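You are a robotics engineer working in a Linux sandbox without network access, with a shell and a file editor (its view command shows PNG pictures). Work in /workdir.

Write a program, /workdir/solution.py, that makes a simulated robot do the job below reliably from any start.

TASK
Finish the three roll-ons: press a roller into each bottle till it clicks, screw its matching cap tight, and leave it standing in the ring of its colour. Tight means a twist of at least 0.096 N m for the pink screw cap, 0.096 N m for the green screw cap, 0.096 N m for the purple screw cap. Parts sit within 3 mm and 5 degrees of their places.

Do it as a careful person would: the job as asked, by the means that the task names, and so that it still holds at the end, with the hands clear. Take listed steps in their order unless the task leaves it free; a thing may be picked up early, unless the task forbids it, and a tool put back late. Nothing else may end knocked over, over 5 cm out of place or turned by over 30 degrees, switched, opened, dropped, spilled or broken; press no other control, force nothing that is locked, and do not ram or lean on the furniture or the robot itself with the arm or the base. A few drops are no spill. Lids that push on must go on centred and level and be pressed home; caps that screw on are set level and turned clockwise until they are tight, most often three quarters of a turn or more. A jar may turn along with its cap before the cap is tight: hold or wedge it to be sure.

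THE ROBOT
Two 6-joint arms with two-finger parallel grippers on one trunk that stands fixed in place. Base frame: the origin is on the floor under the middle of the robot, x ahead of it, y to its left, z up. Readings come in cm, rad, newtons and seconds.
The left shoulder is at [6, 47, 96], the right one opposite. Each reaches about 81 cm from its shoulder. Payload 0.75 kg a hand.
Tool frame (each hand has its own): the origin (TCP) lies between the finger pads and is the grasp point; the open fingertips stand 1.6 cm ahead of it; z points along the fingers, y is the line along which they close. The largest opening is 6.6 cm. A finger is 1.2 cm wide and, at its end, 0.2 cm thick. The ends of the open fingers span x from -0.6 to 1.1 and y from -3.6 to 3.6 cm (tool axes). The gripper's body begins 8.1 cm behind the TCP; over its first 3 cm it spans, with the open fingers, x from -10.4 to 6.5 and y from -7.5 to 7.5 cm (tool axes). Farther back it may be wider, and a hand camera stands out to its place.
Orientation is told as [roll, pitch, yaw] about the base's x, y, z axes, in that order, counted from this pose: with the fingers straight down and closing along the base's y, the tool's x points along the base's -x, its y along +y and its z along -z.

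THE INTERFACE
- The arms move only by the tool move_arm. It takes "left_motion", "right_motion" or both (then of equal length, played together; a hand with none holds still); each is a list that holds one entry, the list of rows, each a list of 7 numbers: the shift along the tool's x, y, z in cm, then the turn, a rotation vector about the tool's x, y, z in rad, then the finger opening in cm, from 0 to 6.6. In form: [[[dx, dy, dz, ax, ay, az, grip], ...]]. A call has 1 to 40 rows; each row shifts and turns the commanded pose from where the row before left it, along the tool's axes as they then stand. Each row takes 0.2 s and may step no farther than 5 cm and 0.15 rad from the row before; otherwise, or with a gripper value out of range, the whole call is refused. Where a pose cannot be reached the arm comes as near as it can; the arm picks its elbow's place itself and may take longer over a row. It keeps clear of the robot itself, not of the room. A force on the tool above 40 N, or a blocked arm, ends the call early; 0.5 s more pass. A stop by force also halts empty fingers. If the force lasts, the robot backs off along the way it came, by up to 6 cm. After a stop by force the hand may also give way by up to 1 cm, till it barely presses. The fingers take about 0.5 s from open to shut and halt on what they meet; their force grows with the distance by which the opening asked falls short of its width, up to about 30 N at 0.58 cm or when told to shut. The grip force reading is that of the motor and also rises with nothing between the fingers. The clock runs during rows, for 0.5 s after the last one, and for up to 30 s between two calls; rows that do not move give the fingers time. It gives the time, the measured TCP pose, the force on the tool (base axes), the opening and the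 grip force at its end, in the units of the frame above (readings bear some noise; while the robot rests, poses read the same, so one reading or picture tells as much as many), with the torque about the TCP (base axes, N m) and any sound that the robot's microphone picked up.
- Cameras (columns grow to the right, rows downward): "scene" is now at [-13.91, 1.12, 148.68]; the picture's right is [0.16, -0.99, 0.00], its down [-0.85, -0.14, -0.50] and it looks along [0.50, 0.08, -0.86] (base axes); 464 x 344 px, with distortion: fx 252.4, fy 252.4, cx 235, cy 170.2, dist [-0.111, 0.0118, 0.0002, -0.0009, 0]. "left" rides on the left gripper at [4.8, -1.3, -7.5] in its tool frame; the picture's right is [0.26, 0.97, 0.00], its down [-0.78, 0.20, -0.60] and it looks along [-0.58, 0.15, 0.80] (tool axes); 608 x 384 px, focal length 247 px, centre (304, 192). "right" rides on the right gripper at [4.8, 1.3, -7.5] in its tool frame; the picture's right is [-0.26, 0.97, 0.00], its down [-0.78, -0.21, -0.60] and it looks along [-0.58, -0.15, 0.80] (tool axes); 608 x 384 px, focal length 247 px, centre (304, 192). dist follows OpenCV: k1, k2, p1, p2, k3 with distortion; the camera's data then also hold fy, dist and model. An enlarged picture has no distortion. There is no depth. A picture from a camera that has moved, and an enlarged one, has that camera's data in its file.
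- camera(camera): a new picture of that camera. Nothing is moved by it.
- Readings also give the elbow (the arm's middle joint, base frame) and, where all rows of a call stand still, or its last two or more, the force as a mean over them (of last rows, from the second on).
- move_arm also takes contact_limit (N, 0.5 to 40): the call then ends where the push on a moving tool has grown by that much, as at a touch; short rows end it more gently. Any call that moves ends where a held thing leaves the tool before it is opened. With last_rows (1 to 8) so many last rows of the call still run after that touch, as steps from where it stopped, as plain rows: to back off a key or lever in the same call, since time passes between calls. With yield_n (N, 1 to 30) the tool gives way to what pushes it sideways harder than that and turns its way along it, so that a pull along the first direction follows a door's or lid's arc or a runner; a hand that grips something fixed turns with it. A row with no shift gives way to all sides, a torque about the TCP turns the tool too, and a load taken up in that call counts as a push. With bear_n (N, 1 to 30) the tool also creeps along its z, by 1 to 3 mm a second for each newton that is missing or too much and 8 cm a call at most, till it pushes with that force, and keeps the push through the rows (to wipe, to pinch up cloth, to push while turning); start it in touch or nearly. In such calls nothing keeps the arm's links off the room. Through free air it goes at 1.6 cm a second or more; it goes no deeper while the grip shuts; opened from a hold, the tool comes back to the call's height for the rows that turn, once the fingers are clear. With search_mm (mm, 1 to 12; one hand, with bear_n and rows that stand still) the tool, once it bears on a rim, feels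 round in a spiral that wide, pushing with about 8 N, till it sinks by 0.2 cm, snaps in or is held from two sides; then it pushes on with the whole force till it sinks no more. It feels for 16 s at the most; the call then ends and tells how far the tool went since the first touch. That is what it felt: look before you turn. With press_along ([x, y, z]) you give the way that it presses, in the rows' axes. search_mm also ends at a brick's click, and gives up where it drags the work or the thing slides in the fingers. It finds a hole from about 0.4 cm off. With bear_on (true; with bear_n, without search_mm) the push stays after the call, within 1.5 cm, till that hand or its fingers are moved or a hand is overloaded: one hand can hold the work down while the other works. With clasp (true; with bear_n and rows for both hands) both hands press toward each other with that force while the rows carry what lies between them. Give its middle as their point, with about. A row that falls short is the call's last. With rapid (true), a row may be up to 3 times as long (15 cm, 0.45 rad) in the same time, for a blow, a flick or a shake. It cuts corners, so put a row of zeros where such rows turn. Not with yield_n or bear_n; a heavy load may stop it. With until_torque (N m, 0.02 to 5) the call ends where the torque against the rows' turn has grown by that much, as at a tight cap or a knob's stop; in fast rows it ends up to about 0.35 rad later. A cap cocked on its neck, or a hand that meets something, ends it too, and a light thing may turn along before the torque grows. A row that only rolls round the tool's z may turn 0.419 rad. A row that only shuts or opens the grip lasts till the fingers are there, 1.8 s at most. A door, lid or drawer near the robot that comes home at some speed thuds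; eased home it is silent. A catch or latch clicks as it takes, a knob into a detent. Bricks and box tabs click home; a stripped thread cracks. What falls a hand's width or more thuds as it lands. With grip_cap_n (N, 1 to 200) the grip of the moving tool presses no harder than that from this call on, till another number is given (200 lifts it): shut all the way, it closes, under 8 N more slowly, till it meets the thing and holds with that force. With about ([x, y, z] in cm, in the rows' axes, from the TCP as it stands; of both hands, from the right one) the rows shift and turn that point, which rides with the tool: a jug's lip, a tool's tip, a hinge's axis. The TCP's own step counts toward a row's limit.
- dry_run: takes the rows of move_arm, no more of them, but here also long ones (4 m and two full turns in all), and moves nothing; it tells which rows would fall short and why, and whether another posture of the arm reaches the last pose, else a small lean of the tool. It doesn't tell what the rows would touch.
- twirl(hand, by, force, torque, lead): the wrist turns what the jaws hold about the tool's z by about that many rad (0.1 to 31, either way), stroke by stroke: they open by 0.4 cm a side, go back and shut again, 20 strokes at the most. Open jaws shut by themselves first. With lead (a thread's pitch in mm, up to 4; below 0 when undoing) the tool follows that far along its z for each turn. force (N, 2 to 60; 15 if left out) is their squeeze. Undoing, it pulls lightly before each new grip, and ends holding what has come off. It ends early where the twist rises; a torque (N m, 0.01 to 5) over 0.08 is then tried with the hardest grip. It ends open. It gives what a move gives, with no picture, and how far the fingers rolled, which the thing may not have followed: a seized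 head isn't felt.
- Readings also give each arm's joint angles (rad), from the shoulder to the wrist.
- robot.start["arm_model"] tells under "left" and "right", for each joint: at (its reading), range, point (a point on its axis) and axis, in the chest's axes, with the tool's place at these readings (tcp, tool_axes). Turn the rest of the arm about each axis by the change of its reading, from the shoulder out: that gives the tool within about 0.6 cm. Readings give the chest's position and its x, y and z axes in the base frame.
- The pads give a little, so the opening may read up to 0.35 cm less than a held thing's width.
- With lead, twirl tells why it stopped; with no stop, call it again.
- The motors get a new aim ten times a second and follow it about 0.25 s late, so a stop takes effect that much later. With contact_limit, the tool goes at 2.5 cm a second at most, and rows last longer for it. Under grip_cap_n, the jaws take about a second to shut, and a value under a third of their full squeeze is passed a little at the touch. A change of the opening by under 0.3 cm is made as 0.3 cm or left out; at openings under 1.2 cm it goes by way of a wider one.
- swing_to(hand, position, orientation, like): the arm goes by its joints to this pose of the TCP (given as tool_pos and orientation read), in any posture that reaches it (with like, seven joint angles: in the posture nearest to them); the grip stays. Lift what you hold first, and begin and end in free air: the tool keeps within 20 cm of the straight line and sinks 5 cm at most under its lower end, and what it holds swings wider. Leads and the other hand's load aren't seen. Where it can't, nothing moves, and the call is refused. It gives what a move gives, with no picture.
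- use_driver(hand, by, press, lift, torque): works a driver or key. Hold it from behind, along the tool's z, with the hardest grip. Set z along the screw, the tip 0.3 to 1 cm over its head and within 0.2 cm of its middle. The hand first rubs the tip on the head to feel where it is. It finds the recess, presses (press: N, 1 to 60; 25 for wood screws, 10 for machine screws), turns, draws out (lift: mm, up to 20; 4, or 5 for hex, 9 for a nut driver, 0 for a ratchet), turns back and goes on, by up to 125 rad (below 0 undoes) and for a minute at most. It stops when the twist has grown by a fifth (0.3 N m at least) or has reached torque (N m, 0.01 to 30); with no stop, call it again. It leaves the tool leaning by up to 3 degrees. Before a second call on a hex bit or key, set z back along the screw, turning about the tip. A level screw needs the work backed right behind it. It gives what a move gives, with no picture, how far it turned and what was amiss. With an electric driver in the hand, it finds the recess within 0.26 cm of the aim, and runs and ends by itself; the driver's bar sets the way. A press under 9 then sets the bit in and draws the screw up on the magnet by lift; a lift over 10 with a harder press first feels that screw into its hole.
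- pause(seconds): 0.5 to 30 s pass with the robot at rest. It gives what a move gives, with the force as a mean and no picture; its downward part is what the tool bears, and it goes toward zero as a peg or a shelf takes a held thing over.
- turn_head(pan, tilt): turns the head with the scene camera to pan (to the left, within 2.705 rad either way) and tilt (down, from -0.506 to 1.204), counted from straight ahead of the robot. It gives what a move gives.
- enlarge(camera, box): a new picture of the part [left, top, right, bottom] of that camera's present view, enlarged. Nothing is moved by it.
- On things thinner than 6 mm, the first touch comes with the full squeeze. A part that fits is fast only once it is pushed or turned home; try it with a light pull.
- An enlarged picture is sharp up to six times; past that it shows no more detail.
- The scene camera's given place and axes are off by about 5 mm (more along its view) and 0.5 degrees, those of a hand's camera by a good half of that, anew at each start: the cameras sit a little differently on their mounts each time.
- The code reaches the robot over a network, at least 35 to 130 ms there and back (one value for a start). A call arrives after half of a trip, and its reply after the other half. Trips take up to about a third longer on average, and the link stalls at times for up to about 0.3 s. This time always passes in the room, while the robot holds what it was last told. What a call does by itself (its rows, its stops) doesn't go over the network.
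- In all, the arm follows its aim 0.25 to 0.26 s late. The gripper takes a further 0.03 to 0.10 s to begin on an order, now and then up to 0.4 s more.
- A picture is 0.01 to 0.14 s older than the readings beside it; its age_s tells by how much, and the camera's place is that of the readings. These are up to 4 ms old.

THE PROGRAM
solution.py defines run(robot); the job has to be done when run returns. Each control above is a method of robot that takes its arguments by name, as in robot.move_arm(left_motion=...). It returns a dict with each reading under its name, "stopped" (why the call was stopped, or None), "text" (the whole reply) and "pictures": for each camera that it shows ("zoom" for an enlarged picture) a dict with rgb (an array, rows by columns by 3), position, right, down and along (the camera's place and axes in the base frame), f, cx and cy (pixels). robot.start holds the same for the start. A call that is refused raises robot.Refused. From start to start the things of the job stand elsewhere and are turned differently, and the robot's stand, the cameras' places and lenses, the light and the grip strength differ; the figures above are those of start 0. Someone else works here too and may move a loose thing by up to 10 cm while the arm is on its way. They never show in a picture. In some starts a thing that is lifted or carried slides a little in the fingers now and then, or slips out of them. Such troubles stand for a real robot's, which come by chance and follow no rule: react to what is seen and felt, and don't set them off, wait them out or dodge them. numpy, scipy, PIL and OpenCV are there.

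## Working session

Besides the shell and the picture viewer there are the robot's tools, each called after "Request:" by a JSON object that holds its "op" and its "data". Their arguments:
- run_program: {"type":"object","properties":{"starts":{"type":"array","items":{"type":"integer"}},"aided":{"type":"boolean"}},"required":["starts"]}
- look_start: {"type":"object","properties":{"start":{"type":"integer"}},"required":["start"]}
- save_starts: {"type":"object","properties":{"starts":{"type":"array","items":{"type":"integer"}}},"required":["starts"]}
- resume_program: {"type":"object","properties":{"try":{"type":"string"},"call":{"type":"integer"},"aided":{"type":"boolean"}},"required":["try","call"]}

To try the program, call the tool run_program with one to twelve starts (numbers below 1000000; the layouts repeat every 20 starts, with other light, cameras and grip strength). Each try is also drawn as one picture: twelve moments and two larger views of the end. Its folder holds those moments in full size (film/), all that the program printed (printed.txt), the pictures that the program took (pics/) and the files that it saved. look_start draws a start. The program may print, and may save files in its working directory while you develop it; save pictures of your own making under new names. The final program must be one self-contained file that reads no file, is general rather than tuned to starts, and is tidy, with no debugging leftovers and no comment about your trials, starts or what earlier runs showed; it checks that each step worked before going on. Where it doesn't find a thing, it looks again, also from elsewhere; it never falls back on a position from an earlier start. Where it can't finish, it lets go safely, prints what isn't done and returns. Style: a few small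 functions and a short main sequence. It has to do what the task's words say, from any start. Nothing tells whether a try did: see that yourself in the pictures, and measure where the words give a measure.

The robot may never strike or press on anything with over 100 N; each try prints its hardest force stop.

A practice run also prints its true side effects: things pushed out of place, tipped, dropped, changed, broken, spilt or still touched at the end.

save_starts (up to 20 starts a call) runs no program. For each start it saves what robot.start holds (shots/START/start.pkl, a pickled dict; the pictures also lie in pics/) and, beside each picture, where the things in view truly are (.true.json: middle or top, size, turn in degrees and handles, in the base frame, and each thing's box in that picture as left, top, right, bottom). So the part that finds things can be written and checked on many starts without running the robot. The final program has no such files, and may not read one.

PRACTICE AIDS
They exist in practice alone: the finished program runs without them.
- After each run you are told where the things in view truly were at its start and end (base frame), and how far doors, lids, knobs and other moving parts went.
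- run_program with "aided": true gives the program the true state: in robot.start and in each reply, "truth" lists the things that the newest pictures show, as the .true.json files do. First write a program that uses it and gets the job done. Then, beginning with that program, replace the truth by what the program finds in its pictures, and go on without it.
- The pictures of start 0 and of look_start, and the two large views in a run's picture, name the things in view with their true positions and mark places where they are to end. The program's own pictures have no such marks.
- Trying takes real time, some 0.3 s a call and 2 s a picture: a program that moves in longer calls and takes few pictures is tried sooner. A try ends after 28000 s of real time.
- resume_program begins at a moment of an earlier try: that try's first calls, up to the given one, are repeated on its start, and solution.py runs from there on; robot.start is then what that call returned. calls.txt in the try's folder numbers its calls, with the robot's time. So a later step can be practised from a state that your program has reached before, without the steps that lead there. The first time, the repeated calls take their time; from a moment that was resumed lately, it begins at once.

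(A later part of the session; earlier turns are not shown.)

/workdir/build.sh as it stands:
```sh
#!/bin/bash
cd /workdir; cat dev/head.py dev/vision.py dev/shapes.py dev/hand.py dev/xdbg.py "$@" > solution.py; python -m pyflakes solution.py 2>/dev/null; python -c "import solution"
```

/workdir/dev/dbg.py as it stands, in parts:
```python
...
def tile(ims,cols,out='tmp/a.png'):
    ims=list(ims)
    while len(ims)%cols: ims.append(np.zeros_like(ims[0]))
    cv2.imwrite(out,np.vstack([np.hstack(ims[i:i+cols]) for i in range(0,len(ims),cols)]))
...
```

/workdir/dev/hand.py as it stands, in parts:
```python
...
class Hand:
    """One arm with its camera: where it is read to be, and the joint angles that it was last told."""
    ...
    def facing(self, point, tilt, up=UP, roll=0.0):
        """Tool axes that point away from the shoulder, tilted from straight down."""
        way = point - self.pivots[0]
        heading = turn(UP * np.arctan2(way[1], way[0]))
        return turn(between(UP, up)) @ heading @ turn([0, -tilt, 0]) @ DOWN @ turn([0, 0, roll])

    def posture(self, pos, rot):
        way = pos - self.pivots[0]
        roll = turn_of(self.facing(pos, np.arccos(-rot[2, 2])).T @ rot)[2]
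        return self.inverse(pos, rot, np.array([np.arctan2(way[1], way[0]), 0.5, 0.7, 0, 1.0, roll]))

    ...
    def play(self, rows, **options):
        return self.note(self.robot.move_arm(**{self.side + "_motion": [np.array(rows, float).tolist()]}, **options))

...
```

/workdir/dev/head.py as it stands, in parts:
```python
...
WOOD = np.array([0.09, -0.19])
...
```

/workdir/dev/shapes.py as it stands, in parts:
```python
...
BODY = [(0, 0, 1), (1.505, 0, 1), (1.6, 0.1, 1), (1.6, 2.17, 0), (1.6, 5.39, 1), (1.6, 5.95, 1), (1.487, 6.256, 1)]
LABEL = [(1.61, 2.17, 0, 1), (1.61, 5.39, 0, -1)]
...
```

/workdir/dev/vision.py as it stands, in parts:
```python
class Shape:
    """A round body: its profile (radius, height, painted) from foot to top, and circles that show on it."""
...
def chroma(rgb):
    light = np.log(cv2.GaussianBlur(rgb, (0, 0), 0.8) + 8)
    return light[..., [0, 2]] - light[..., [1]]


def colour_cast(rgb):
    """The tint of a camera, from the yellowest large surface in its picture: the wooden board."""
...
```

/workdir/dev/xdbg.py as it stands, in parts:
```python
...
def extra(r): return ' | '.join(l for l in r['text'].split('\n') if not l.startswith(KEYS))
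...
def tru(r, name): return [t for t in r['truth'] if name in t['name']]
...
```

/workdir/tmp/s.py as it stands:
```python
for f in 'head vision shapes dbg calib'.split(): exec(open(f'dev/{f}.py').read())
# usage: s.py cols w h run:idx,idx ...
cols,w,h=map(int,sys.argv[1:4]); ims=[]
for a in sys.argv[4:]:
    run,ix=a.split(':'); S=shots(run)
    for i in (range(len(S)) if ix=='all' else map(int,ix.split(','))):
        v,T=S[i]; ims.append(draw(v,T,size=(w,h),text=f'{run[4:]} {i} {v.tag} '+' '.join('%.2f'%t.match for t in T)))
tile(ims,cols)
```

Request:
{"op": "resume_program", "data": {"try": "013_start0", "call": 137, "aided": true}}

```text
start 0: the program ran to its end; ended at 212 s after 32 calls; force stops 0; side effects: bottle purple is still touched; cap purple is still touched; picture: runs/018_start0/film.png
truly, at the start (base frame, cm): counter stand middle [56.5, -4.4, 76.2], turned -47.0 degrees; rose bottle middle [40.4, 16.8, 78.7], turned -47.0 degrees; mint bottle middle [48.2, 8.3, 78.7], turned -47.0 degrees; lavender bottle middle [39.5, 8.2, 78.7], turned -47.0 degrees; roller middle [30.0, 5.2, 76.4], turned -47.0 degrees; pink screw cap middle [64.0, -28.1, 76.6], turned -47.0 degrees; roller middle [33.7, 1.1, 76.4], turned -47.0 degrees; green screw cap middle [73.4, -22.8, 76.6], turned -47.0 degrees; roller middle [37.5, -2.9, 76.4], turned -47.0 degrees; purple screw cap middle [64.0, -19.2, 76.6], turned -47.0 degrees; roll-on kit board middle [53.9, -6.8, 74.9], turned -47.0 degrees
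truly, at the end (base frame, cm): counter stand middle [56.6, -4.4, 76.2], turned -48.0 degrees; rose bottle middle [40.5, 16.8, 78.7], turned -48.0 degrees; mint bottle middle [48.3, 8.3, 78.7], turned -47.0 degrees; lavender bottle middle [39.9, 7.2, 87.4], turned -57.0 degrees; pink screw cap middle [64.0, -28.1, 76.6], turned -47.0 degrees; roller middle [33.8, 1.1, 76.4], turned -47.0 degrees; green screw cap middle [73.5, -22.8, 76.6], turned -47.0 degrees; roller middle [37.5, -2.9, 76.4], turned -47.0 degrees; purple screw cap middle [39.9, 7.2, 91.9], turned 10.0 degrees; roll-on kit board middle [54.0, -6.8, 74.9], turned -47.0 degrees; roll-on leaflet middle [81.0, 14.6, 87.3], turned -48.0 degrees
lifted -2.90 F [2.9, -2.7, -3.0] Tz 0.01 [39.78  6.92 92.09] [ -2 -54  -4   1  -4   1] [39.7, 7.2, 86.9] 1 yaw -58.0 rel 68.0 
[ 1.01  0.53  2.21 -0.   -1.1  -0.  ]
near r t 200.4 pos [32.58 -4.58 89.76] lead [ 3 -1  3 -1 -7  2] F [1.5, 2.0, 2.1] T [-0.12, 0.04, -0.06] op 6.04 0.1  
near r t 205.0 pos [36.7   2.22 85.04] lead [ -2 -44 -13  -1  -2   2] F [-1.8, -0.9, -3.5] T [0.16, -0.11, 0.01] op 6.04 0.0  
   air purple match 0.75 foot [39.98  7.29 82.8 ] axis [0.03 0.03 1.  ] in tool [ 1.69 -0.07  6.13] [-1.   -0.01 -0.04]
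   air purple match 0.82 foot [39.97  7.23 82.96] axis [0.03 0.03 1.  ] in tool [2.49 0.   4.11] [-1.    0.   -0.07]
   air purple match 0.81 foot [40.04  7.21 83.1 ] axis [0.02 0.03 1.  ] in tool [ 2.24 -0.08  0.72] [-1.    0.01 -0.07]
shut r t 211.3 pos [39.72  6.85 85.47] lead [  1  -6 -12   6   0  -1] F [-3.7, -4.9, 3.2] T [0.08, -0.05, -0.06] op 3.08 29.9  
held -2.90 F [2.9, -2.7, -3.0] Tz 0.01 [39.78  6.92 92.09] [ -2 -54  -4   1  -4   1] [39.9, 7.2, 87.4] 1 yaw -57.0 rel 67.0
```

View /workdir/runs/018_start0/film.png

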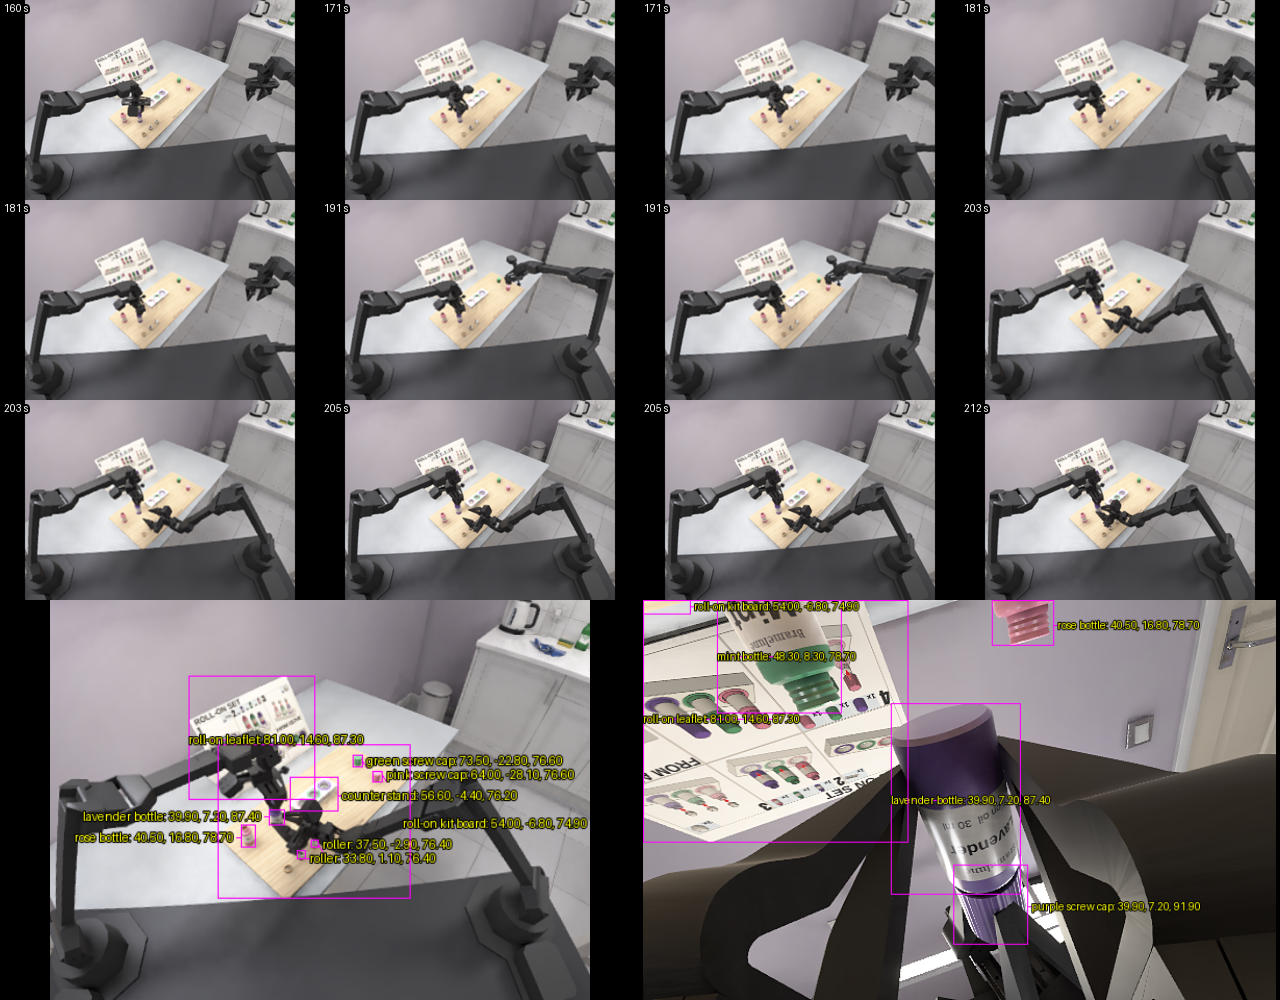

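```bash
cd /workdir && python tmp/s.py 3 500 330 018_start0:all; tail -5 runs/018_start0/calls.txt | cut -c1-200; ls runs/018_start0/pics
```

```text
165 209.7 s move_arm
166 209.8 s enlarge
167 211.3 s move_arm
168 211.4 s camera
169 211.5 s enlarge
182_right.json
182_right.png
186_left.json
186_left.png
191_right.json
191_right.png
192_scene.json
192_scene.png
193_zoom.json
193_zoom.png
195_zoom.json
195_zoom.png
197_zoom.json
197_zoom.png
199_left.json
199_left.png
200_zoom.json
200_zoom.png
```

View /workdir/tmp/a.png

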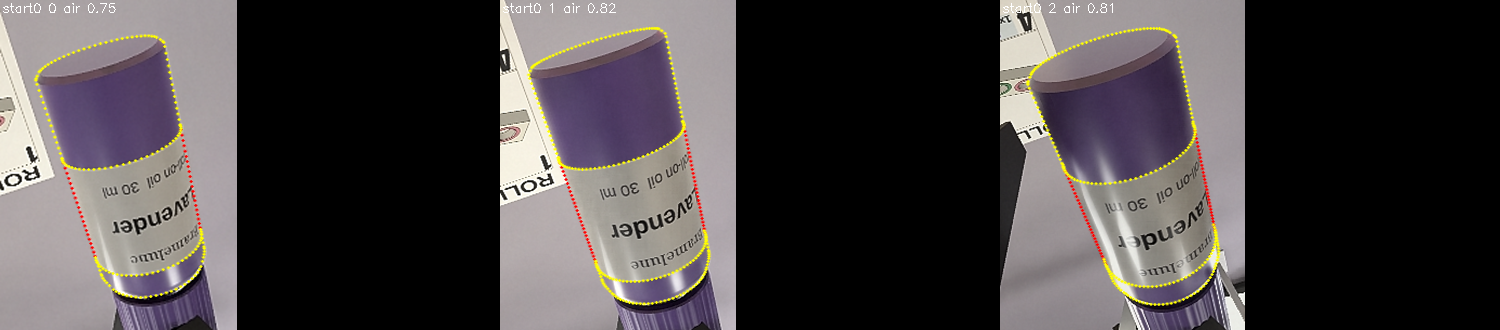

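```bash
cd /workdir && cat > dev/e11.py <<'EOF'


def run(robot):
    L = Hand(robot, 'left'); R = Hand(robot, 'right'); L.grip = 0; roll = 0
    def state(tag):
        r = robot.camera(camera='right'); c, t = tru(r, 'purple')[0], tru(r, 'lavender')[0]
        print(tag, '%.2f' % L.joints[5], 'F', L.reply['left_force'], 'Tz', L.reply['left_wrist_torque'][2], 'R', L.reply['right_wrist_torque'], L.pos, t['centre'], c['centre'][2], t['tilt'], 'yaw', t['yaw'], 'rel', (c['yaw'] - t['yaw']) % 360, extra(L.reply))
    for i in range(4): L.play([[0, 0, 0.03, 0, 0, 0.2, 0]] * 4); state('run')
    for i in range(24):
        L.play([[0, 0, 0, 0, 0, 0.05, 0]] * 2 + [[0] * 7] * 2); state('slow')
        if 'crack' in L.reply['text']: break
EOF
./build.sh dev/lib1.py dev/e11.py
```

```text
(no output)
```

Request:
{"op": "resume_program", "data": {"try": "018_start0", "call": 169, "aided": true}}

```text
start 0: the program ran to its end; ended at 255 s after 56 calls; force stops 0; side effects: bottle purple is still touched; cap purple is still touched; picture: runs/019_start0/film.png
truly, at the start (base frame, cm): counter stand middle [56.5, -4.4, 76.2], turned -47.0 degrees; rose bottle middle [40.4, 16.8, 78.7], turned -47.0 degrees; mint bottle middle [48.2, 8.3, 78.7], turned -47.0 degrees; lavender bottle middle [39.5, 8.2, 78.7], turned -47.0 degrees; roller middle [30.0, 5.2, 76.4], turned -47.0 degrees; pink screw cap middle [64.0, -28.1, 76.6], turned -47.0 degrees; roller middle [33.7, 1.1, 76.4], turned -47.0 degrees; green screw cap middle [73.4, -22.8, 76.6], turned -47.0 degrees; roller middle [37.5, -2.9, 76.4], turned -47.0 degrees; purple screw cap middle [64.0, -19.2, 76.6], turned -47.0 degrees; roll-on kit board middle [53.9, -6.8, 74.9], turned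 -47.0 degrees
truly, at the end (base frame, cm): counter stand middle [56.6, -4.4, 76.2], turned -48.0 degrees; rose bottle middle [40.5, 16.8, 78.7], turned -48.0 degrees; mint bottle middle [48.3, 8.3, 78.7], turned -47.0 degrees; lavender bottle middle [38.5, 7.9, 87.3], turned -62.0 degrees; pink screw cap middle [64.0, -28.1, 76.6], turned -47.0 degrees; roller middle [33.8, 1.1, 76.4], turned -47.0 degrees; green screw cap middle [73.5, -22.8, 76.6], turned -47.0 degrees; roller middle [37.5, -2.9, 76.4], turned -47.0 degrees; purple screw cap middle [38.2, 7.8, 91.6], turned 151.0 degrees; roll-on kit board middle [54.0, -6.8, 74.9], turned -47.0 degrees; roll-on leaflet middle [81.0, 14.6, 87.3], turned -48.0 degrees
7] Tz 0.47 R [-0.12, -0.15, -0.39] [39.92  6.96 92.34] [39.9, 7.3, 87.4] 91.7 1 yaw -57.0 rel 213.0 
slow -0.93 F [-2.2, 4.0, -6.0] Tz 0.54 R [-0.15, -0.1, -0.46] [40.01  7.05 92.36] [40.0, 7.3, 87.4] 91.7 1 yaw -58.0 rel 214.0 
slow -1.03 F [1.7, -1.5, -3.3] Tz 0.43 R [-0.05, -0.13, -0.38] [40.09  7.13 92.38] [40.0, 7.3, 87.4] 91.7 1 yaw -58.0 rel 214.0 
slow -1.15 F [2.7, -1.5, -2.8] Tz 0.27 R [-0.01, -0.1, -0.3] [40.19  7.23 92.39] [40.0, 7.3, 87.4] 91.7 1 yaw -58.0 rel 214.0 
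slow -1.25 F [1.1, 1.3, -4.9] Tz 0.33 R [-0.1, -0.14, -0.34] [40.26  7.34 92.41] [40.0, 7.3, 87.4] 91.7 1 yaw -58.0 rel 214.0 
slow -1.35 F [0.0, 2.3, -5.5] Tz 0.35 R [-0.04, -0.12, -0.31] [40.35  7.4  92.4 ] [39.9, 7.3, 87.4] 91.7 1 yaw -58.0 rel 214.0 
slow -1.42 F [5.2, -2.3, -3.6] Tz 0.62 R [-0.12, -0.08, -0.55] [40.33  7.37 92.4 ] [39.9, 7.3, 87.4] 91.8 1 yaw -61.0 rel 214.0 
slow -1.56 F [1.8, 2.2, -5.8] Tz 0.03 R [0.03, -0.11, -0.03] [40.38  7.36 92.42] [39.8, 7.3, 87.4] 91.8 1 yaw -63.0 rel 214.0 
slow -1.65 F [4.1, -1.0, -2.6] Tz 0.22 R [-0.05, -0.16, -0.23] [40.45  7.38 92.46] [39.7, 7.3, 87.4] 91.8 1 yaw -63.0 rel 213.0 
slow -1.73 F [3.5, -0.8, -5.7] Tz 0.46 R [-0.02, -0.37, -0.38] [40.49  7.41 92.46] [39.7, 7.3, 87.4] 91.8 2 yaw -63.0 rel 213.0 
slow -1.85 F [3.3, 1.5, -5.7] Tz 0.18 R [-0.01, -0.3, -0.16] [40.54  7.42 92.43] [39.5, 7.4, 87.4] 91.7 2 yaw -63.0 rel 213.0 
slow -1.96 F [3.8, 0.2, -5.4] Tz 0.06 R [-0.03, -0.34, -0.07] [40.5   7.46 92.45] [39.3, 7.5, 87.4] 91.7 2 yaw -63.0 rel 214.0 
slow -2.07 F [1.2, 4.1, -5.8] Tz 0.01 R [-0.06, -0.26, 0.03] [40.57  7.4  92.47] [39.2, 7.6, 87.4] 91.8 2 yaw -63.0 rel 214.0 
slow -2.16 F [1.0, 4.2, -7.8] Tz 0.05 R [-0.09, -0.33, -0.01] [40.49  7.39 92.51] [39.0, 7.7, 87.5] 91.8 2 yaw -62.0 rel 213.0 
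slow -2.27 F [-0.3, 0.7, 0.1] Tz 0.0 R [0.07, -0.09, -0.02] [40.55  7.13 92.7 ] [38.7, 7.8, 87.3] 91.6 5 yaw -63.0 rel 214.0 stopped in row 4 (left hand): the held thing left the tool; the commanded pose is now the measured one
slow -2.36 F [0.8, -0.9, 0.2] Tz 0.03 R [0.02, -0.04, -0.02] [40.56  7.13 92.7 ] [38.6, 7.8, 87.3] 91.6 5 yaw -63.0 rel 214.0 
slow -2.46 F [0.2, 0.0, -0.5] Tz -0.01 R [0.08, -0.07, -0.02] [40.56  7.13 92.7 ] [38.6, 7.8, 87.3] 91.6 5 yaw -62.0 rel 213.0 
slow -2.56 F [-1.7, 2.6, -1.5] Tz 0.06 R [0.04, -0.09, 0.0] [40.55  7.13 92.71] [38.6, 7.8, 87.3] 91.6 5 yaw -62.0 rel 213.0 
slow -2.66 F [0.9, -0.7, 0.6] Tz 0.04 R [0.04, -0.08, -0.01] [40.56  7.11 92.72] [38.5, 7.9, 87.3] 91.6 5 yaw -62.0 rel 213.0
```

```bash
cd /workdir && cat runs/019_start0/printed.txt | cut -c1-260
```

```text
run 2.14 F [-1.2, 0.8, -5.5] Tz 0.02 R [0.02, -0.08, -0.03] [39.92  7.   92.54] [39.9, 7.2, 87.4] 91.9 1 yaw -57.0 rel 21.0 
run 1.34 F [0.7, -1.3, -2.5] Tz 0.08 R [-0.21, -0.17, -0.04] [39.94  6.97 92.58] [39.8, 7.3, 87.5] 91.9 1 yaw -57.0 rel 336.0 
run 0.54 F [2.8, -3.9, -2.4] Tz 0.07 R [-0.24, -0.14, -0.02] [39.94  6.97 92.59] [39.8, 7.3, 87.5] 91.9 1 yaw -57.0 rel 290.0 
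run -0.26 F [2.3, -3.8, -2.1] Tz 0.04 R [-0.12, -0.1, 0.01] [39.93  6.92 92.57] [39.9, 7.3, 87.5] 91.9 1 yaw -57.0 rel 244.0 
slow -0.37 F [4.1, -4.3, -0.8] Tz 0.07 R [0.0, -0.27, -0.04] [39.98  6.91 92.54] [39.9, 7.3, 87.5] 91.9 1 yaw -57.0 rel 238.0 
slow -0.46 F [3.4, -4.5, -2.5] Tz 0.11 R [-0.04, -0.23, -0.07] [40.    6.9  92.53] [40.0, 7.3, 87.5] 91.9 1 yaw -57.0 rel 233.0 
slow -0.56 F [6.8, -8.9, 0.8] Tz 0.15 R [0.06, -0.32, -0.11] [39.93  6.9  92.3 ] [39.9, 7.3, 87.3] 91.6 1 yaw -57.0 rel 227.0 
slow -0.66 F [-0.3, -0.1, -4.3] Tz 0.15 R [-0.08, -0.14, -0.14] [39.89  6.92 92.31] [39.9, 7.3, 87.3] 91.6 1 yaw -57.0 rel 222.0 
slow -0.76 F [-0.2, -1.2, -3.8] Tz 0.21 R [-0.14, -0.22, -0.14] [39.89  6.93 92.33] [39.9, 7.3, 87.3] 91.7 1 yaw -57.0 rel 216.0 
slow -0.84 F [2.3, -4.4, -1.7] Tz 0.47 R [-0.12, -0.15, -0.39] [39.92  6.96 92.34] [39.9, 7.3, 87.4] 91.7 1 yaw -57.0 rel 213.0 
slow -0.93 F [-2.2, 4.0, -6.0] Tz 0.54 R [-0.15, -0.1, -0.46] [40.01  7.05 92.36] [40.0, 7.3, 87.4] 91.7 1 yaw -58.0 rel 214.0 
slow -1.03 F [1.7, -1.5, -3.3] Tz 0.43 R [-0.05, -0.13, -0.38] [40.09  7.13 92.38] [40.0, 7.3, 87.4] 91.7 1 yaw -58.0 rel 214.0 
slow -1.15 F [2.7, -1.5, -2.8] Tz 0.27 R [-0.01, -0.1, -0.3] [40.19  7.23 92.39] [40.0, 7.3, 87.4] 91.7 1 yaw -58.0 rel 214.0 
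slow -1.25 F [1.1, 1.3, -4.9] Tz 0.33 R [-0.1, -0.14, -0.34] [40.26  7.34 92.41] [40.0, 7.3, 87.4] 91.7 1 yaw -58.0 rel 214.0 
slow -1.35 F [0.0, 2.3, -5.5] Tz 0.35 R [-0.04, -0.12, -0.31] [40.35  7.4  92.4 ] [39.9, 7.3, 87.4] 91.7 1 yaw -58.0 rel 214.0 
slow -1.42 F [5.2, -2.3, -3.6] Tz 0.62 R [-0.12, -0.08, -0.55] [40.33  7.37 92.4 ] [39.9, 7.3, 87.4] 91.8 1 yaw -61.0 rel 214.0 
slow -1.56 F [1.8, 2.2, -5.8] Tz 0.03 R [0.03, -0.11, -0.03] [40.38  7.36 92.42] [39.8, 7.3, 87.4] 91.8 1 yaw -63.0 rel 214.0 
slow -1.65 F [4.1, -1.0, -2.6] Tz 0.22 R [-0.05, -0.16, -0.23] [40.45  7.38 92.46] [39.7, 7.3, 87.4] 91.8 1 yaw -63.0 rel 213.0 
slow -1.73 F [3.5, -0.8, -5.7] Tz 0.46 R [-0.02, -0.37, -0.38] [40.49  7.41 92.46] [39.7, 7.3, 87.4] 91.8 2 yaw -63.0 rel 213.0 
slow -1.85 F [3.3, 1.5, -5.7] Tz 0.18 R [-0.01, -0.3, -0.16] [40.54  7.42 92.43] [39.5, 7.4, 87.4] 91.7 2 yaw -63.0 rel 213.0 
slow -1.96 F [3.8, 0.2, -5.4] Tz 0.06 R [-0.03, -0.34, -0.07] [40.5   7.46 92.45] [39.3, 7.5, 87.4] 91.7 2 yaw -63.0 rel 214.0 
slow -2.07 F [1.2, 4.1, -5.8] Tz 0.01 R [-0.06, -0.26, 0.03] [40.57  7.4  92.47] [39.2, 7.6, 87.4] 91.8 2 yaw -63.0 rel 214.0 
slow -2.16 F [1.0, 4.2, -7.8] Tz 0.05 R [-0.09, -0.33, -0.01] [40.49  7.39 92.51] [39.0, 7.7, 87.5] 91.8 2 yaw -62.0 rel 213.0 
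slow -2.27 F [-0.3, 0.7, 0.1] Tz 0.0 R [0.07, -0.09, -0.02] [40.55  7.13 92.7 ] [38.7, 7.8, 87.3] 91.6 5 yaw -63.0 rel 214.0 stopped in row 4 (left hand): the held thing left the tool; the commanded pose is now the measured one
slow -2.36 F [0.8, -0.9, 0.2] Tz 0.03 R [0.02, -0.04, -0.02] [40.56  7.13 92.7 ] [38.6, 7.8, 87.3] 91.6 5 yaw -63.0 rel 214.0 
slow -2.46 F [0.2, 0.0, -0.5] Tz -0.01 R [0.08, -0.07, -0.02] [40.56  7.13 92.7 ] [38.6, 7.8, 87.3] 91.6 5 yaw -62.0 rel 213.0 
slow -2.56 F [-1.7, 2.6, -1.5] Tz 0.06 R [0.04, -0.09, 0.0] [40.55  7.13 92.71] [38.6, 7.8, 87.3] 91.6 5 yaw -62.0 rel 213.0 
slow -2.66 F [0.9, -0.7, 0.6] Tz 0.04 R [0.04, -0.08, -0.01] [40.56  7.11 92.72] [38.5, 7.9, 87.3] 91.6 5 yaw -62.0 rel 213.0 
```

```bash
cd /workdir
cat > tmp/v.py <<'EOF'
for f in 'head vision shapes dbg calib'.split(): exec(open(f'dev/{f}.py').read())
P=pk(1); print(type(P), len(P), [type(x) for x in P[0]] if isinstance(P[0],(tuple,list)) else P[0].keys())
import glob
for s in range(20):
    t=json.load(open(glob.glob(f'shots/{s}/pics/*scene*.true.json')[0]))
    t=t if isinstance(t,list) else t.get('things',t)
    d=pickle.load(open(f'shots/{s}/start.pkl','rb'))
    print(s,[(x['name'][:8],x['centre']) for x in t if 'board' in x['name'] or 'stand' in x['name'] or 'lav' in x['name']], d['head pan, tilt'], d['left_tool_pos'], d['right_tool_pos'])
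EOF
python tmp/v.py
```

```text
<class 'tuple'> 2 [<class 'dict'>, <class 'dict'>, <class 'dict'>, <class 'dict'>, <class 'dict'>, <class 'dict'>, <class 'dict'>, <class 'dict'>, <class 'dict'>, <class 'dict'>, <class 'dict'>, <class 'dict'>]
0 [('counter ', [56.5, -4.4, 76.2]), ('lavender', [39.5, 8.2, 78.7]), ('roll-on ', [53.9, -6.8, 74.9])] [0.162, 1.042] [32.79, 13.29, 99.4] [32.94, -71.46, 102.86]
1 [('counter ', [56.5, -5.1, 76.2]), ('lavender', [38.9, 6.7, 78.7]), ('roll-on ', [54.0, -7.5, 74.9])] [-0.34, 0.771] [38.11, 17.22, 99.06] [32.29, -72.19, 104.1]
2 [('counter ', [56.0, -5.2, 76.2]), ('lavender', [39.1, 7.5, 78.7]), ('roll-on ', [53.4, -7.6, 74.9])] [-0.003, 0.955] [32.9, 13.13, 103.94] [32.29, -71.71, 95.38]
3 [('counter ', [57.3, -4.5, 76.2]), ('lavender', [40.4, 8.4, 78.7])] [-0.136, 1.052] [26.31, 12.26, 107.45] [33.1, -71.4, 105.32]
4 [('counter ', [55.3, -5.0, 76.2]), ('lavender', [38.1, 7.3, 78.7]), ('roll-on ', [52.8, -7.4, 74.9])] [-0.101, 1.025] [33.57, 11.2, 99.52] [41.11, -23.0, 101.59]
5 [('counter ', [57.0, -5.1, 76.2]), ('lavender', [39.7, 7.1, 78.7]), ('roll-on ', [54.5, -7.6, 74.9])] [-0.253, 0.871] [36.9, 19.65, 103.22] [32.43, -72.07, 106.19]
6 [('counter ', [56.9, -4.8, 76.2]), ('lavender', [39.5, 7.4, 78.7])] [0.141, 1.042] [26.85, 11.06, 107.73] [32.67, -71.89, 106.41]
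7 [('counter ', [56.8, -3.6, 76.2]), ('lavender', [39.6, 8.8, 78.7]), ('roll-on ', [54.2, -6.0, 74.9])] [-0.08, 1.005] [32.7, 13.65, 104.91] [32.29, -14.6, 105.2]
8 [('counter ', [56.9, -3.9, 76.2]), ('lavender', [39.8, 8.7, 78.7]), ('roll-on ', [54.3, -6.2, 74.9])] [-0.225, 0.794] [37.12, 19.23, 103.38] [33.15, -71.08, 102.09]
9 [('counter ', [55.8, -5.1, 76.2]), ('lavender', [38.5, 7.1, 78.7]), ('roll-on ', [53.3, -7.5, 74.9])] [0.117, 0.923] [33.0, 12.91, 104.67] [32.87, -13.19, 104.47]
10 [('counter ', [57.0, -5.1, 76.2]), ('lavender', [39.6, 7.0, 78.7]), ('roll-on ', [54.5, -7.5, 74.9])] [-0.34, 1.054] [37.7, 18.1, 98.74] [32.34, -72.13, 104.26]
11 [('counter ', [56.6, -3.8, 76.2]), ('lavender', [39.8, 9.1, 78.7]), ('roll-on ', [53.9, -6.1, 74.9])] [-0.089, 0.831] [32.39, 14.4, 106.27] [33.48, -70.95, 105.77]
12 [('counter ', [56.0, -3.4, 76.2]), ('lavender', [38.5, 8.5, 78.7]), ('roll-on ', [53.5, -5.9, 74.9])] [0.178, 0.997] [32.29, 14.56, 102.54] [38.14, -17.05, 96.67]
13 [('counter ', [56.6, -3.2, 76.2]), ('lavender', [39.4, 9.3, 78.7]), ('roll-on ', [54.0, -5.6, 74.9])] [-0.246, 0.963] [38.0, 17.36, 96.64] [33.51, -70.7, 101.73]
14 [('counter ', [56.4, -5.1, 76.2]), ('lavender', [38.7, 6.5, 78.7]), ('roll-on ', [54.0, -7.6, 74.9])] [0.194, 0.953] [32.22, 14.69, 100.77] [32.12, -72.27, 104.2]
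15 [('counter ', [56.3, -4.7, 76.2]), ('lavender', [39.4, 8.0, 78.7]), ('roll-on ', [53.8, -7.1, 74.9])] [0.037, 0.785] [32.1, 14.88, 104.18] [32.65, -71.49, 98.07]
16 [('counter ', [55.9, -5.8, 76.2]), ('lavender', [38.8, 6.7, 78.7]), ('roll-on ', [53.4, -8.2, 74.9])] [0.08, 0.787] [33.56, 11.26, 99.41] [32.16, -72.45, 106.47]
17 [('counter ', [56.7, -4.0, 76.2]), ('lavender', [39.2, 8.0, 78.7]), ('roll-on ', [54.2, -6.4, 74.9])] [-0.283, 0.789] [38.99, 15.01, 96.61] [38.35, -16.58, 96.73]
18 [('counter ', [57.0, -4.6, 76.2]), ('lavender', [39.5, 7.4, 78.7]), ('roll-on ', [54.5, -7.1, 74.9])] [-0.267, 0.813] [31.27, 16.69, 106.36] [32.44, -14.24, 105.51]
19 [('counter ', [57.0, -5.0, 76.2]), ('lavender', [39.4, 6.7, 78.7])] [-0.136, 1.007] [27.4, 9.54, 106.51] [32.22, -72.2, 102.71]
```

```bash
cd /workdir && cat > tmp/v.py <<'EOF'
for f in 'head vision shapes dbg calib'.split(): exec(open(f'dev/{f}.py').read())
ims=[]
for s in (1,9,14,17):
    P,T=pk(s); p=P[1]; print({k:v for k,v in p.items() if k!='rgb'},p['rgb'].shape); ims.append(p['rgb'][:,:,::-1])
print(type(T),len(T)); print(T[1] if isinstance(T[1],list) else T[:3])
tile(ims,2)
EOF
python tmp/v.py
```

```text
Traceback (most recent call last):
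  File "/workdir/tmp/v.py", line 4, in <module>
    P,T=pk(s); p=P[1]; print({k:v for k,v in p.items() if k!='rgb'},p['rgb'].shape); ims.append(p['rgb'][:,:,::-1])
                                                                    ~^^^^^^^
KeyError: 'rgb'
```

View /workdir/tmp/a.png

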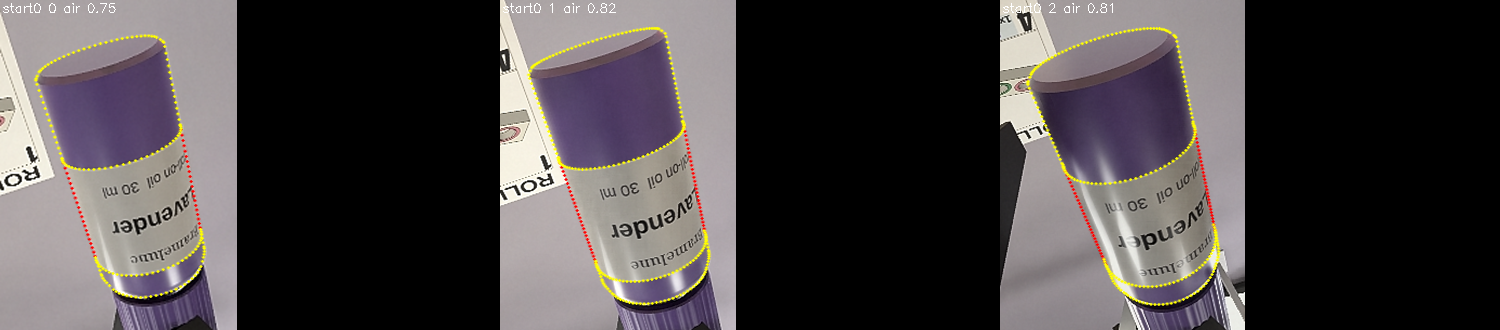

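```bash
cd /workdir && cat > tmp/v.py <<'EOF'
for f in 'head vision shapes dbg calib'.split(): exec(open(f'dev/{f}.py').read())
ims=[]
for s in (1,9,14,17):
    P,T=pk(s); print(P[1].keys(), P[0].keys()); p=P[1]['pictures']['zoom'] if 'pictures' in P[1] else P[1]['pic']; print({k:v for k,v in p.items() if k!='rgb'},p['rgb'].shape); ims.append(p['rgb'][:,:,::-1])
print(type(T),len(T)); print(T[:2])
tile(ims,2)
EOF
python tmp/v.py
```

```text
dict_keys(['name', 'centre', 'size', 'yaw', 'tilt', 'foot_top_z']) dict_keys(['name', 'centre', 'size', 'yaw', 'tilt', 'foot_top_z'])Traceback (most recent call last):
  File "/workdir/tmp/v.py", line 4, in <module>
    P,T=pk(s); print(P[1].keys(), P[0].keys()); p=P[1]['pictures']['zoom'] if 'pictures' in P[1] else P[1]['pic']; print({k:v for k,v in p.items() if k!='rgb'},p['rgb'].shape); ims.append(p['rgb'][:,:,::-1])
                                                                                                      ~~~~^^^^^^^
KeyError: 'pic'
```

```bash
cd /workdir && cat > tmp/v.py <<'EOF'
for f in 'head vision shapes dbg calib'.split(): exec(open(f'dev/{f}.py').read())
ims=[]
for s in (1,9,14,17):
    T,P=pk(s); print(type(P[1]), [type(x) for x in P[1]] if not isinstance(P[1],dict) else P[1].keys())
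    p=[x for x in P[1] if isinstance(x,dict) and 'rgb' in x][0] if not isinstance(P[1],dict) else P[1]
    print({k:v for k,v in p.items() if k!='rgb'},p['rgb'].shape); ims.append(p['rgb'][:,:,::-1])
tile(ims,2)
EOF
python tmp/v.py
```

```text
<class 'tuple'> [<class 'str'>, <class 'str'>, <class 'dict'>, <class 'tuple'>, <class 'float'>, <class 'numpy.ndarray'>]
{'position': array([-12.58,  -0.8 , 150.27]), 'right': array([-0.1, -1. ,  0. ]), 'down': array([-0.73,  0.07, -0.67]), 'along': array([ 0.67, -0.07, -0.74]), 'f': 506.2, 'cx': 238.8, 'cy': 174.5, 'age_s': 0.08} (348, 464, 3)
<class 'tuple'> [<class 'str'>, <class 'str'>, <class 'dict'>, <class 'tuple'>, <class 'float'>, <class 'numpy.ndarray'>]
{'position': array([-12.58,  -0.81, 150.29]), 'right': array([-0.1, -1. ,  0. ]), 'down': array([-0.73,  0.07, -0.67]), 'along': array([ 0.67, -0.07, -0.74]), 'f': 614.2, 'cx': 238.8, 'cy': 174.5, 'age_s': 0.025} (348, 464, 3)
<class 'tuple'> [<class 'str'>, <class 'str'>, <class 'dict'>, <class 'tuple'>, <class 'float'>, <class 'numpy.ndarray'>]
{'position': array([-12.59,  -0.82, 150.28]), 'right': array([-0.1 , -0.99,  0.  ]), 'down': array([-0.74,  0.07, -0.67]), 'along': array([ 0.67, -0.07, -0.74]), 'f': 563.2, 'cx': 238.8, 'cy': 174.5, 'age_s': 0.024} (348, 464, 3)
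<class 'tuple'> [<class 'str'>, <class 'str'>, <class 'dict'>, <class 'tuple'>, <class 'float'>, <class 'numpy.ndarray'>]
{'position': array([-12.58,  -0.8 , 150.29]), 'right': array([-0.1, -1. ,  0. ]), 'down': array([-0.73,  0.07, -0.67]), 'along': array([ 0.67, -0.07, -0.74]), 'f': 537.8, 'cx': 238.8, 'cy': 174.5, 'age_s': 0.032} (348, 464, 3)
```

View /workdir/tmp/a.png

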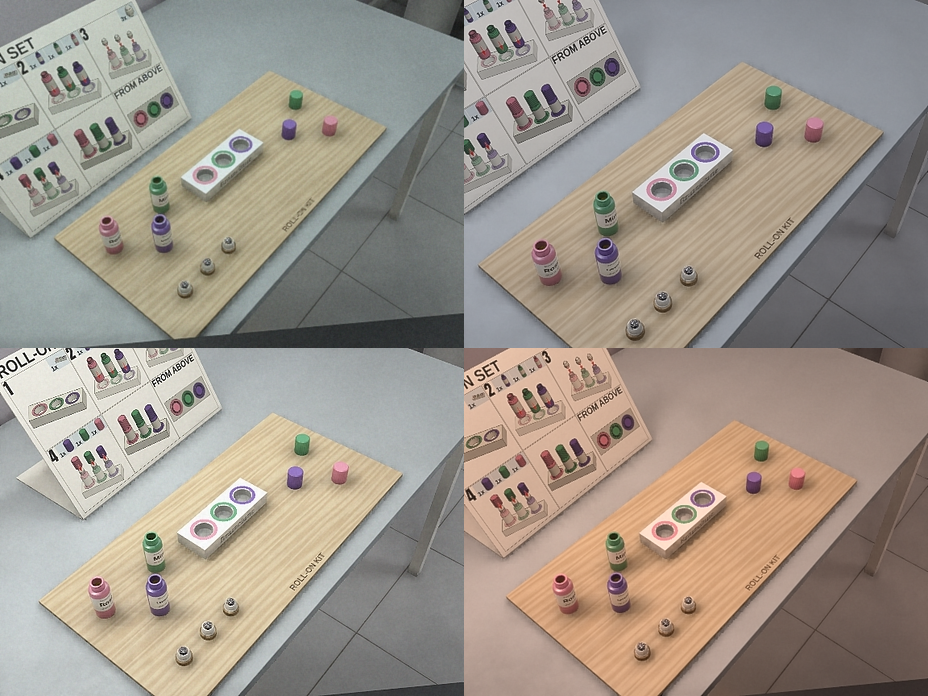

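```bash
cd /workdir && cat > tmp/r2.py <<'EOF'
for f in 'head vision shapes hand dbg'.split(): exec(open(f'dev/{f}.py').read())
class Rb: start=pickle.load(open('shots/0/start.pkl','rb'))
L=Hand(Rb,'left'); R=Hand(Rb,'right')
print(R.pivots, R.hinges, R.zero, R.home, Rb.start['arm_model']['right']['range'])
def row(h,name,p,tilts):
    out=[]
    for t in tilts:
        rot=h.facing(p,t); q=h.posture(p,rot); w=p-rot[:,2]*20; d=np.linalg.norm(w-h.pivots[1])
        out.append('%4.1f/%5.2f'%(60.6-d,q[4]))
    print('%-10s'%name,' '.join(out))
T=np.arange(.3,1.01,.1); print(T)
for n,p in dict(pink=(64,-28.1,77.7),purple=(64,-19.2,77.7),green=(73.4,-22.8,77.7),greenup=(73.4,-22.8,88),spot=(39.5,8.2,85),spotup=(39.5,8.2,90),rose=(40.4,16.8,85),mint=(48.2,8.3,85),ring=(56.5,-4.4,84.5),ringup=(56.5,-4.4,88),ringhi=(56.5,-4.4,96)).items(): row(R,n,np.array(p,float),T)
T=np.arange(0,.51,.1); print(T)
for n,p in dict(r1=(30,5.2,77.8),r3=(37.5,-2.9,77.8),r3up=(37.5,-2.9,88),lav=(39.5,8.2,84.5),lavup=(39.5,8.2,95),mint=(48.2,8.3,84.5),mintup=(48.2,8.3,90)).items(): row(L,n,np.array(p,float),T)
EOF
python tmp/r2.py
```

```text
[[  5.99 -47.01  91.18]
 [  5.99 -47.01  95.99]
 [ 11.34 -51.86 125.71]
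 [ 26.08 -65.23 123.78]
 [ 33.46 -71.92 122.81]
 [ 33.17 -71.67 112.34]] [[ 0.    0.    1.  ]
 [ 0.67  0.74  0.  ]
 [ 0.67  0.74  0.  ]
 [ 0.74 -0.67 -0.1 ]
 [ 0.67  0.74 -0.  ]
 [-0.03  0.02 -1.  ]] [-0.74  0.04  1.63 -0.    1.51 -0.74] (array([ 32.92, -71.45, 102.85]), array([[-1.  ,  0.  , -0.03],
       [ 0.  ,  1.  ,  0.02],
       [ 0.03,  0.02, -1.  ]])) [[-3.05433, 3.05433], [-1.81514, 1.22173], [0.0, 0.0], [0.03491, 3.10669], [-3.05433, 3.05433], [-1.8326, 2.19911], [-3.05433, 3.05433]]
[0.3 0.4 0.5 0.6 0.7 0.8 0.9 1. ]
pink        5.5/ 0.85  7.4/ 0.67  9.2/ 0.49 10.8/ 0.32 12.4/ 0.15 13.7/-0.02 14.9/-0.18 15.8/-0.34
purple      2.2/ 1.02  4.1/ 0.80  5.9/ 0.61  7.5/ 0.43  9.1/ 0.25 10.4/ 0.08 11.6/-0.08 12.5/-0.25
green      -5.1/ 1.29 -3.2/ 1.11 -1.4/ 0.92  0.2/ 0.86  1.8/ 0.58  3.2/ 0.37  4.3/ 0.18  5.3/ 0.01
greenup    -6.0/ 1.36 -4.1/ 1.47 -2.2/ 1.27 -0.3/ 1.09  1.4/ 0.78  3.0/ 0.56  4.5/ 0.36  5.7/ 0.18
spot        1.4/ 1.20  3.3/ 0.97  5.2/ 0.77  7.0/ 0.58  8.7/ 0.41 10.3/ 0.23 11.7/ 0.06 12.8/-0.10
spotup      0.5/ 1.37  2.5/ 1.10  4.4/ 0.89  6.3/ 0.70  8.1/ 0.52  9.7/ 0.35 11.3/ 0.18 12.6/ 0.01
rose       -6.5/ 1.27 -4.5/ 1.36 -2.6/ 1.21 -0.9/ 1.02  0.8/ 0.78  2.4/ 0.54  3.8/ 0.34  4.9/ 0.16
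mint       -3.6/ 1.45 -1.6/ 1.30  0.3/ 1.09  2.1/ 0.80  3.7/ 0.59  5.3/ 0.40  6.7/ 0.22  7.9/ 0.05
ring       -0.1/ 1.48  1.9/ 1.04  3.8/ 0.82  5.6/ 0.63  7.3/ 0.44  8.8/ 0.27 10.2/ 0.10 11.3/-0.07
ringup     -0.6/ 1.46  1.4/ 1.14  3.3/ 0.91  5.2/ 0.71  6.9/ 0.52  8.5/ 0.34 10.0/ 0.17 11.3/ 0.00
ringhi     -2.5/ 1.52 -0.5/ 1.33  1.4/ 1.15  3.4/ 0.93  5.2/ 0.73  7.0/ 0.54  8.7/ 0.37 10.2/ 0.19
[0.  0.1 0.2 0.3 0.4 0.5]
r1         12.4/ 0.95 14.4/ 0.80 16.4/ 0.64 18.3/ 0.49 20.2/ 0.33 22.0/ 0.16
r3          1.6/ 1.37  3.6/ 1.15  5.5/ 0.96  7.5/ 0.78  9.4/ 0.61 11.2/ 0.44
r3up        0.4/ 1.66  2.4/ 1.40  4.4/ 1.19  6.4/ 1.01  8.3/ 0.84 10.3/ 0.67
lav         8.6/ 1.19 10.6/ 1.03 12.6/ 0.88 14.6/ 0.72 16.6/ 0.56 18.5/ 0.40
lavup       5.9/ 1.48  7.8/ 1.32  9.8/ 1.16 11.8/ 1.01 13.8/ 0.86 15.8/ 0.70
mint        2.7/ 1.42  4.7/ 1.22  6.7/ 1.04  8.7/ 0.87 10.6/ 0.70 12.5/ 0.54
mintup      1.7/ 1.58  3.6/ 1.37  5.6/ 1.18  7.6/ 1.01  9.6/ 0.84 11.5/ 0.68
```

```bash
cd /workdir && cat >> dev/shapes.py <<'EOF'
CAPPED = Shape(BODY + [(1.41, 6.3, 1), (1.45, 6.6, 1), (1.45, 9.84, 1), (1.297, 10.0, 1), (0, 10.0, 1)], LABEL + [(1.45, 9.84)])
EOF
cat > tmp/v.py <<'EOF'
for f in 'head vision shapes dbg calib'.split(): exec(open(f'dev/{f}.py').read())
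import time
def board_outline(rgb):
    wood = np.linalg.norm(chroma(rgb.astype(np.float32)) - colour_cast(rgb) - WOOD, axis=2) < 0.09
    wood = cv2.morphologyEx((wood & (rgb.max(2) > 60)).astype(np.uint8), cv2.MORPH_OPEN, np.ones((3, 3)))
    return cv2.convexHull(max(cv2.findContours(wood, cv2.RETR_EXTERNAL, cv2.CHAIN_APPROX_SIMPLE)[0], key=cv2.contourArea))
ims=[]
for s in SS:
    T,P=pk(s)
    for i in (0,1):
        rgb=P[i][2]['rgb']; h=board_outline(rgb); im=cv2.resize(cv2.polylines(rgb[:,:,::-1].copy(),[h],True,(0,0,255)),(348,258)); ims.append(im); print(s,i,colour_cast(rgb),cv2.boundingRect(h))
tile(ims,4)
EOF
python tmp/v.py
```

```text
1 0 [-0.05  0.01] (155, 125, 144, 118)
1 1 [-0.04  0.  ] (55, 72, 330, 268)
3 0 [ 0.06 -0.01] (155, 129, 145, 117)
3 1 [ 0.07 -0.01] (55, 79, 334, 268)
6 0 [ 0.02 -0.04] (156, 126, 145, 122)
6 1 [ 0.04 -0.05] (57, 75, 334, 273)
9 0 [0.   0.05] (139, 122, 173, 141)
9 1 [0.01 0.05] (15, 63, 404, 285)
12 0 [-0.02  0.01] (137, 118, 173, 141)
12 1 [0.03 0.01] (11, 53, 400, 295)
14 0 [-0.02  0.02] (149, 123, 157, 130)
14 1 [-0.    0.01] (40, 66, 362, 282)
15 0 [ 0.02 -0.03] (147, 125, 161, 131)
15 1 [ 0.02 -0.04] (35, 70, 372, 278)
17 0 [ 0.16 -0.07] (151, 126, 150, 125)
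17 1 [ 0.16 -0.07] (43, 73, 349, 275)
```

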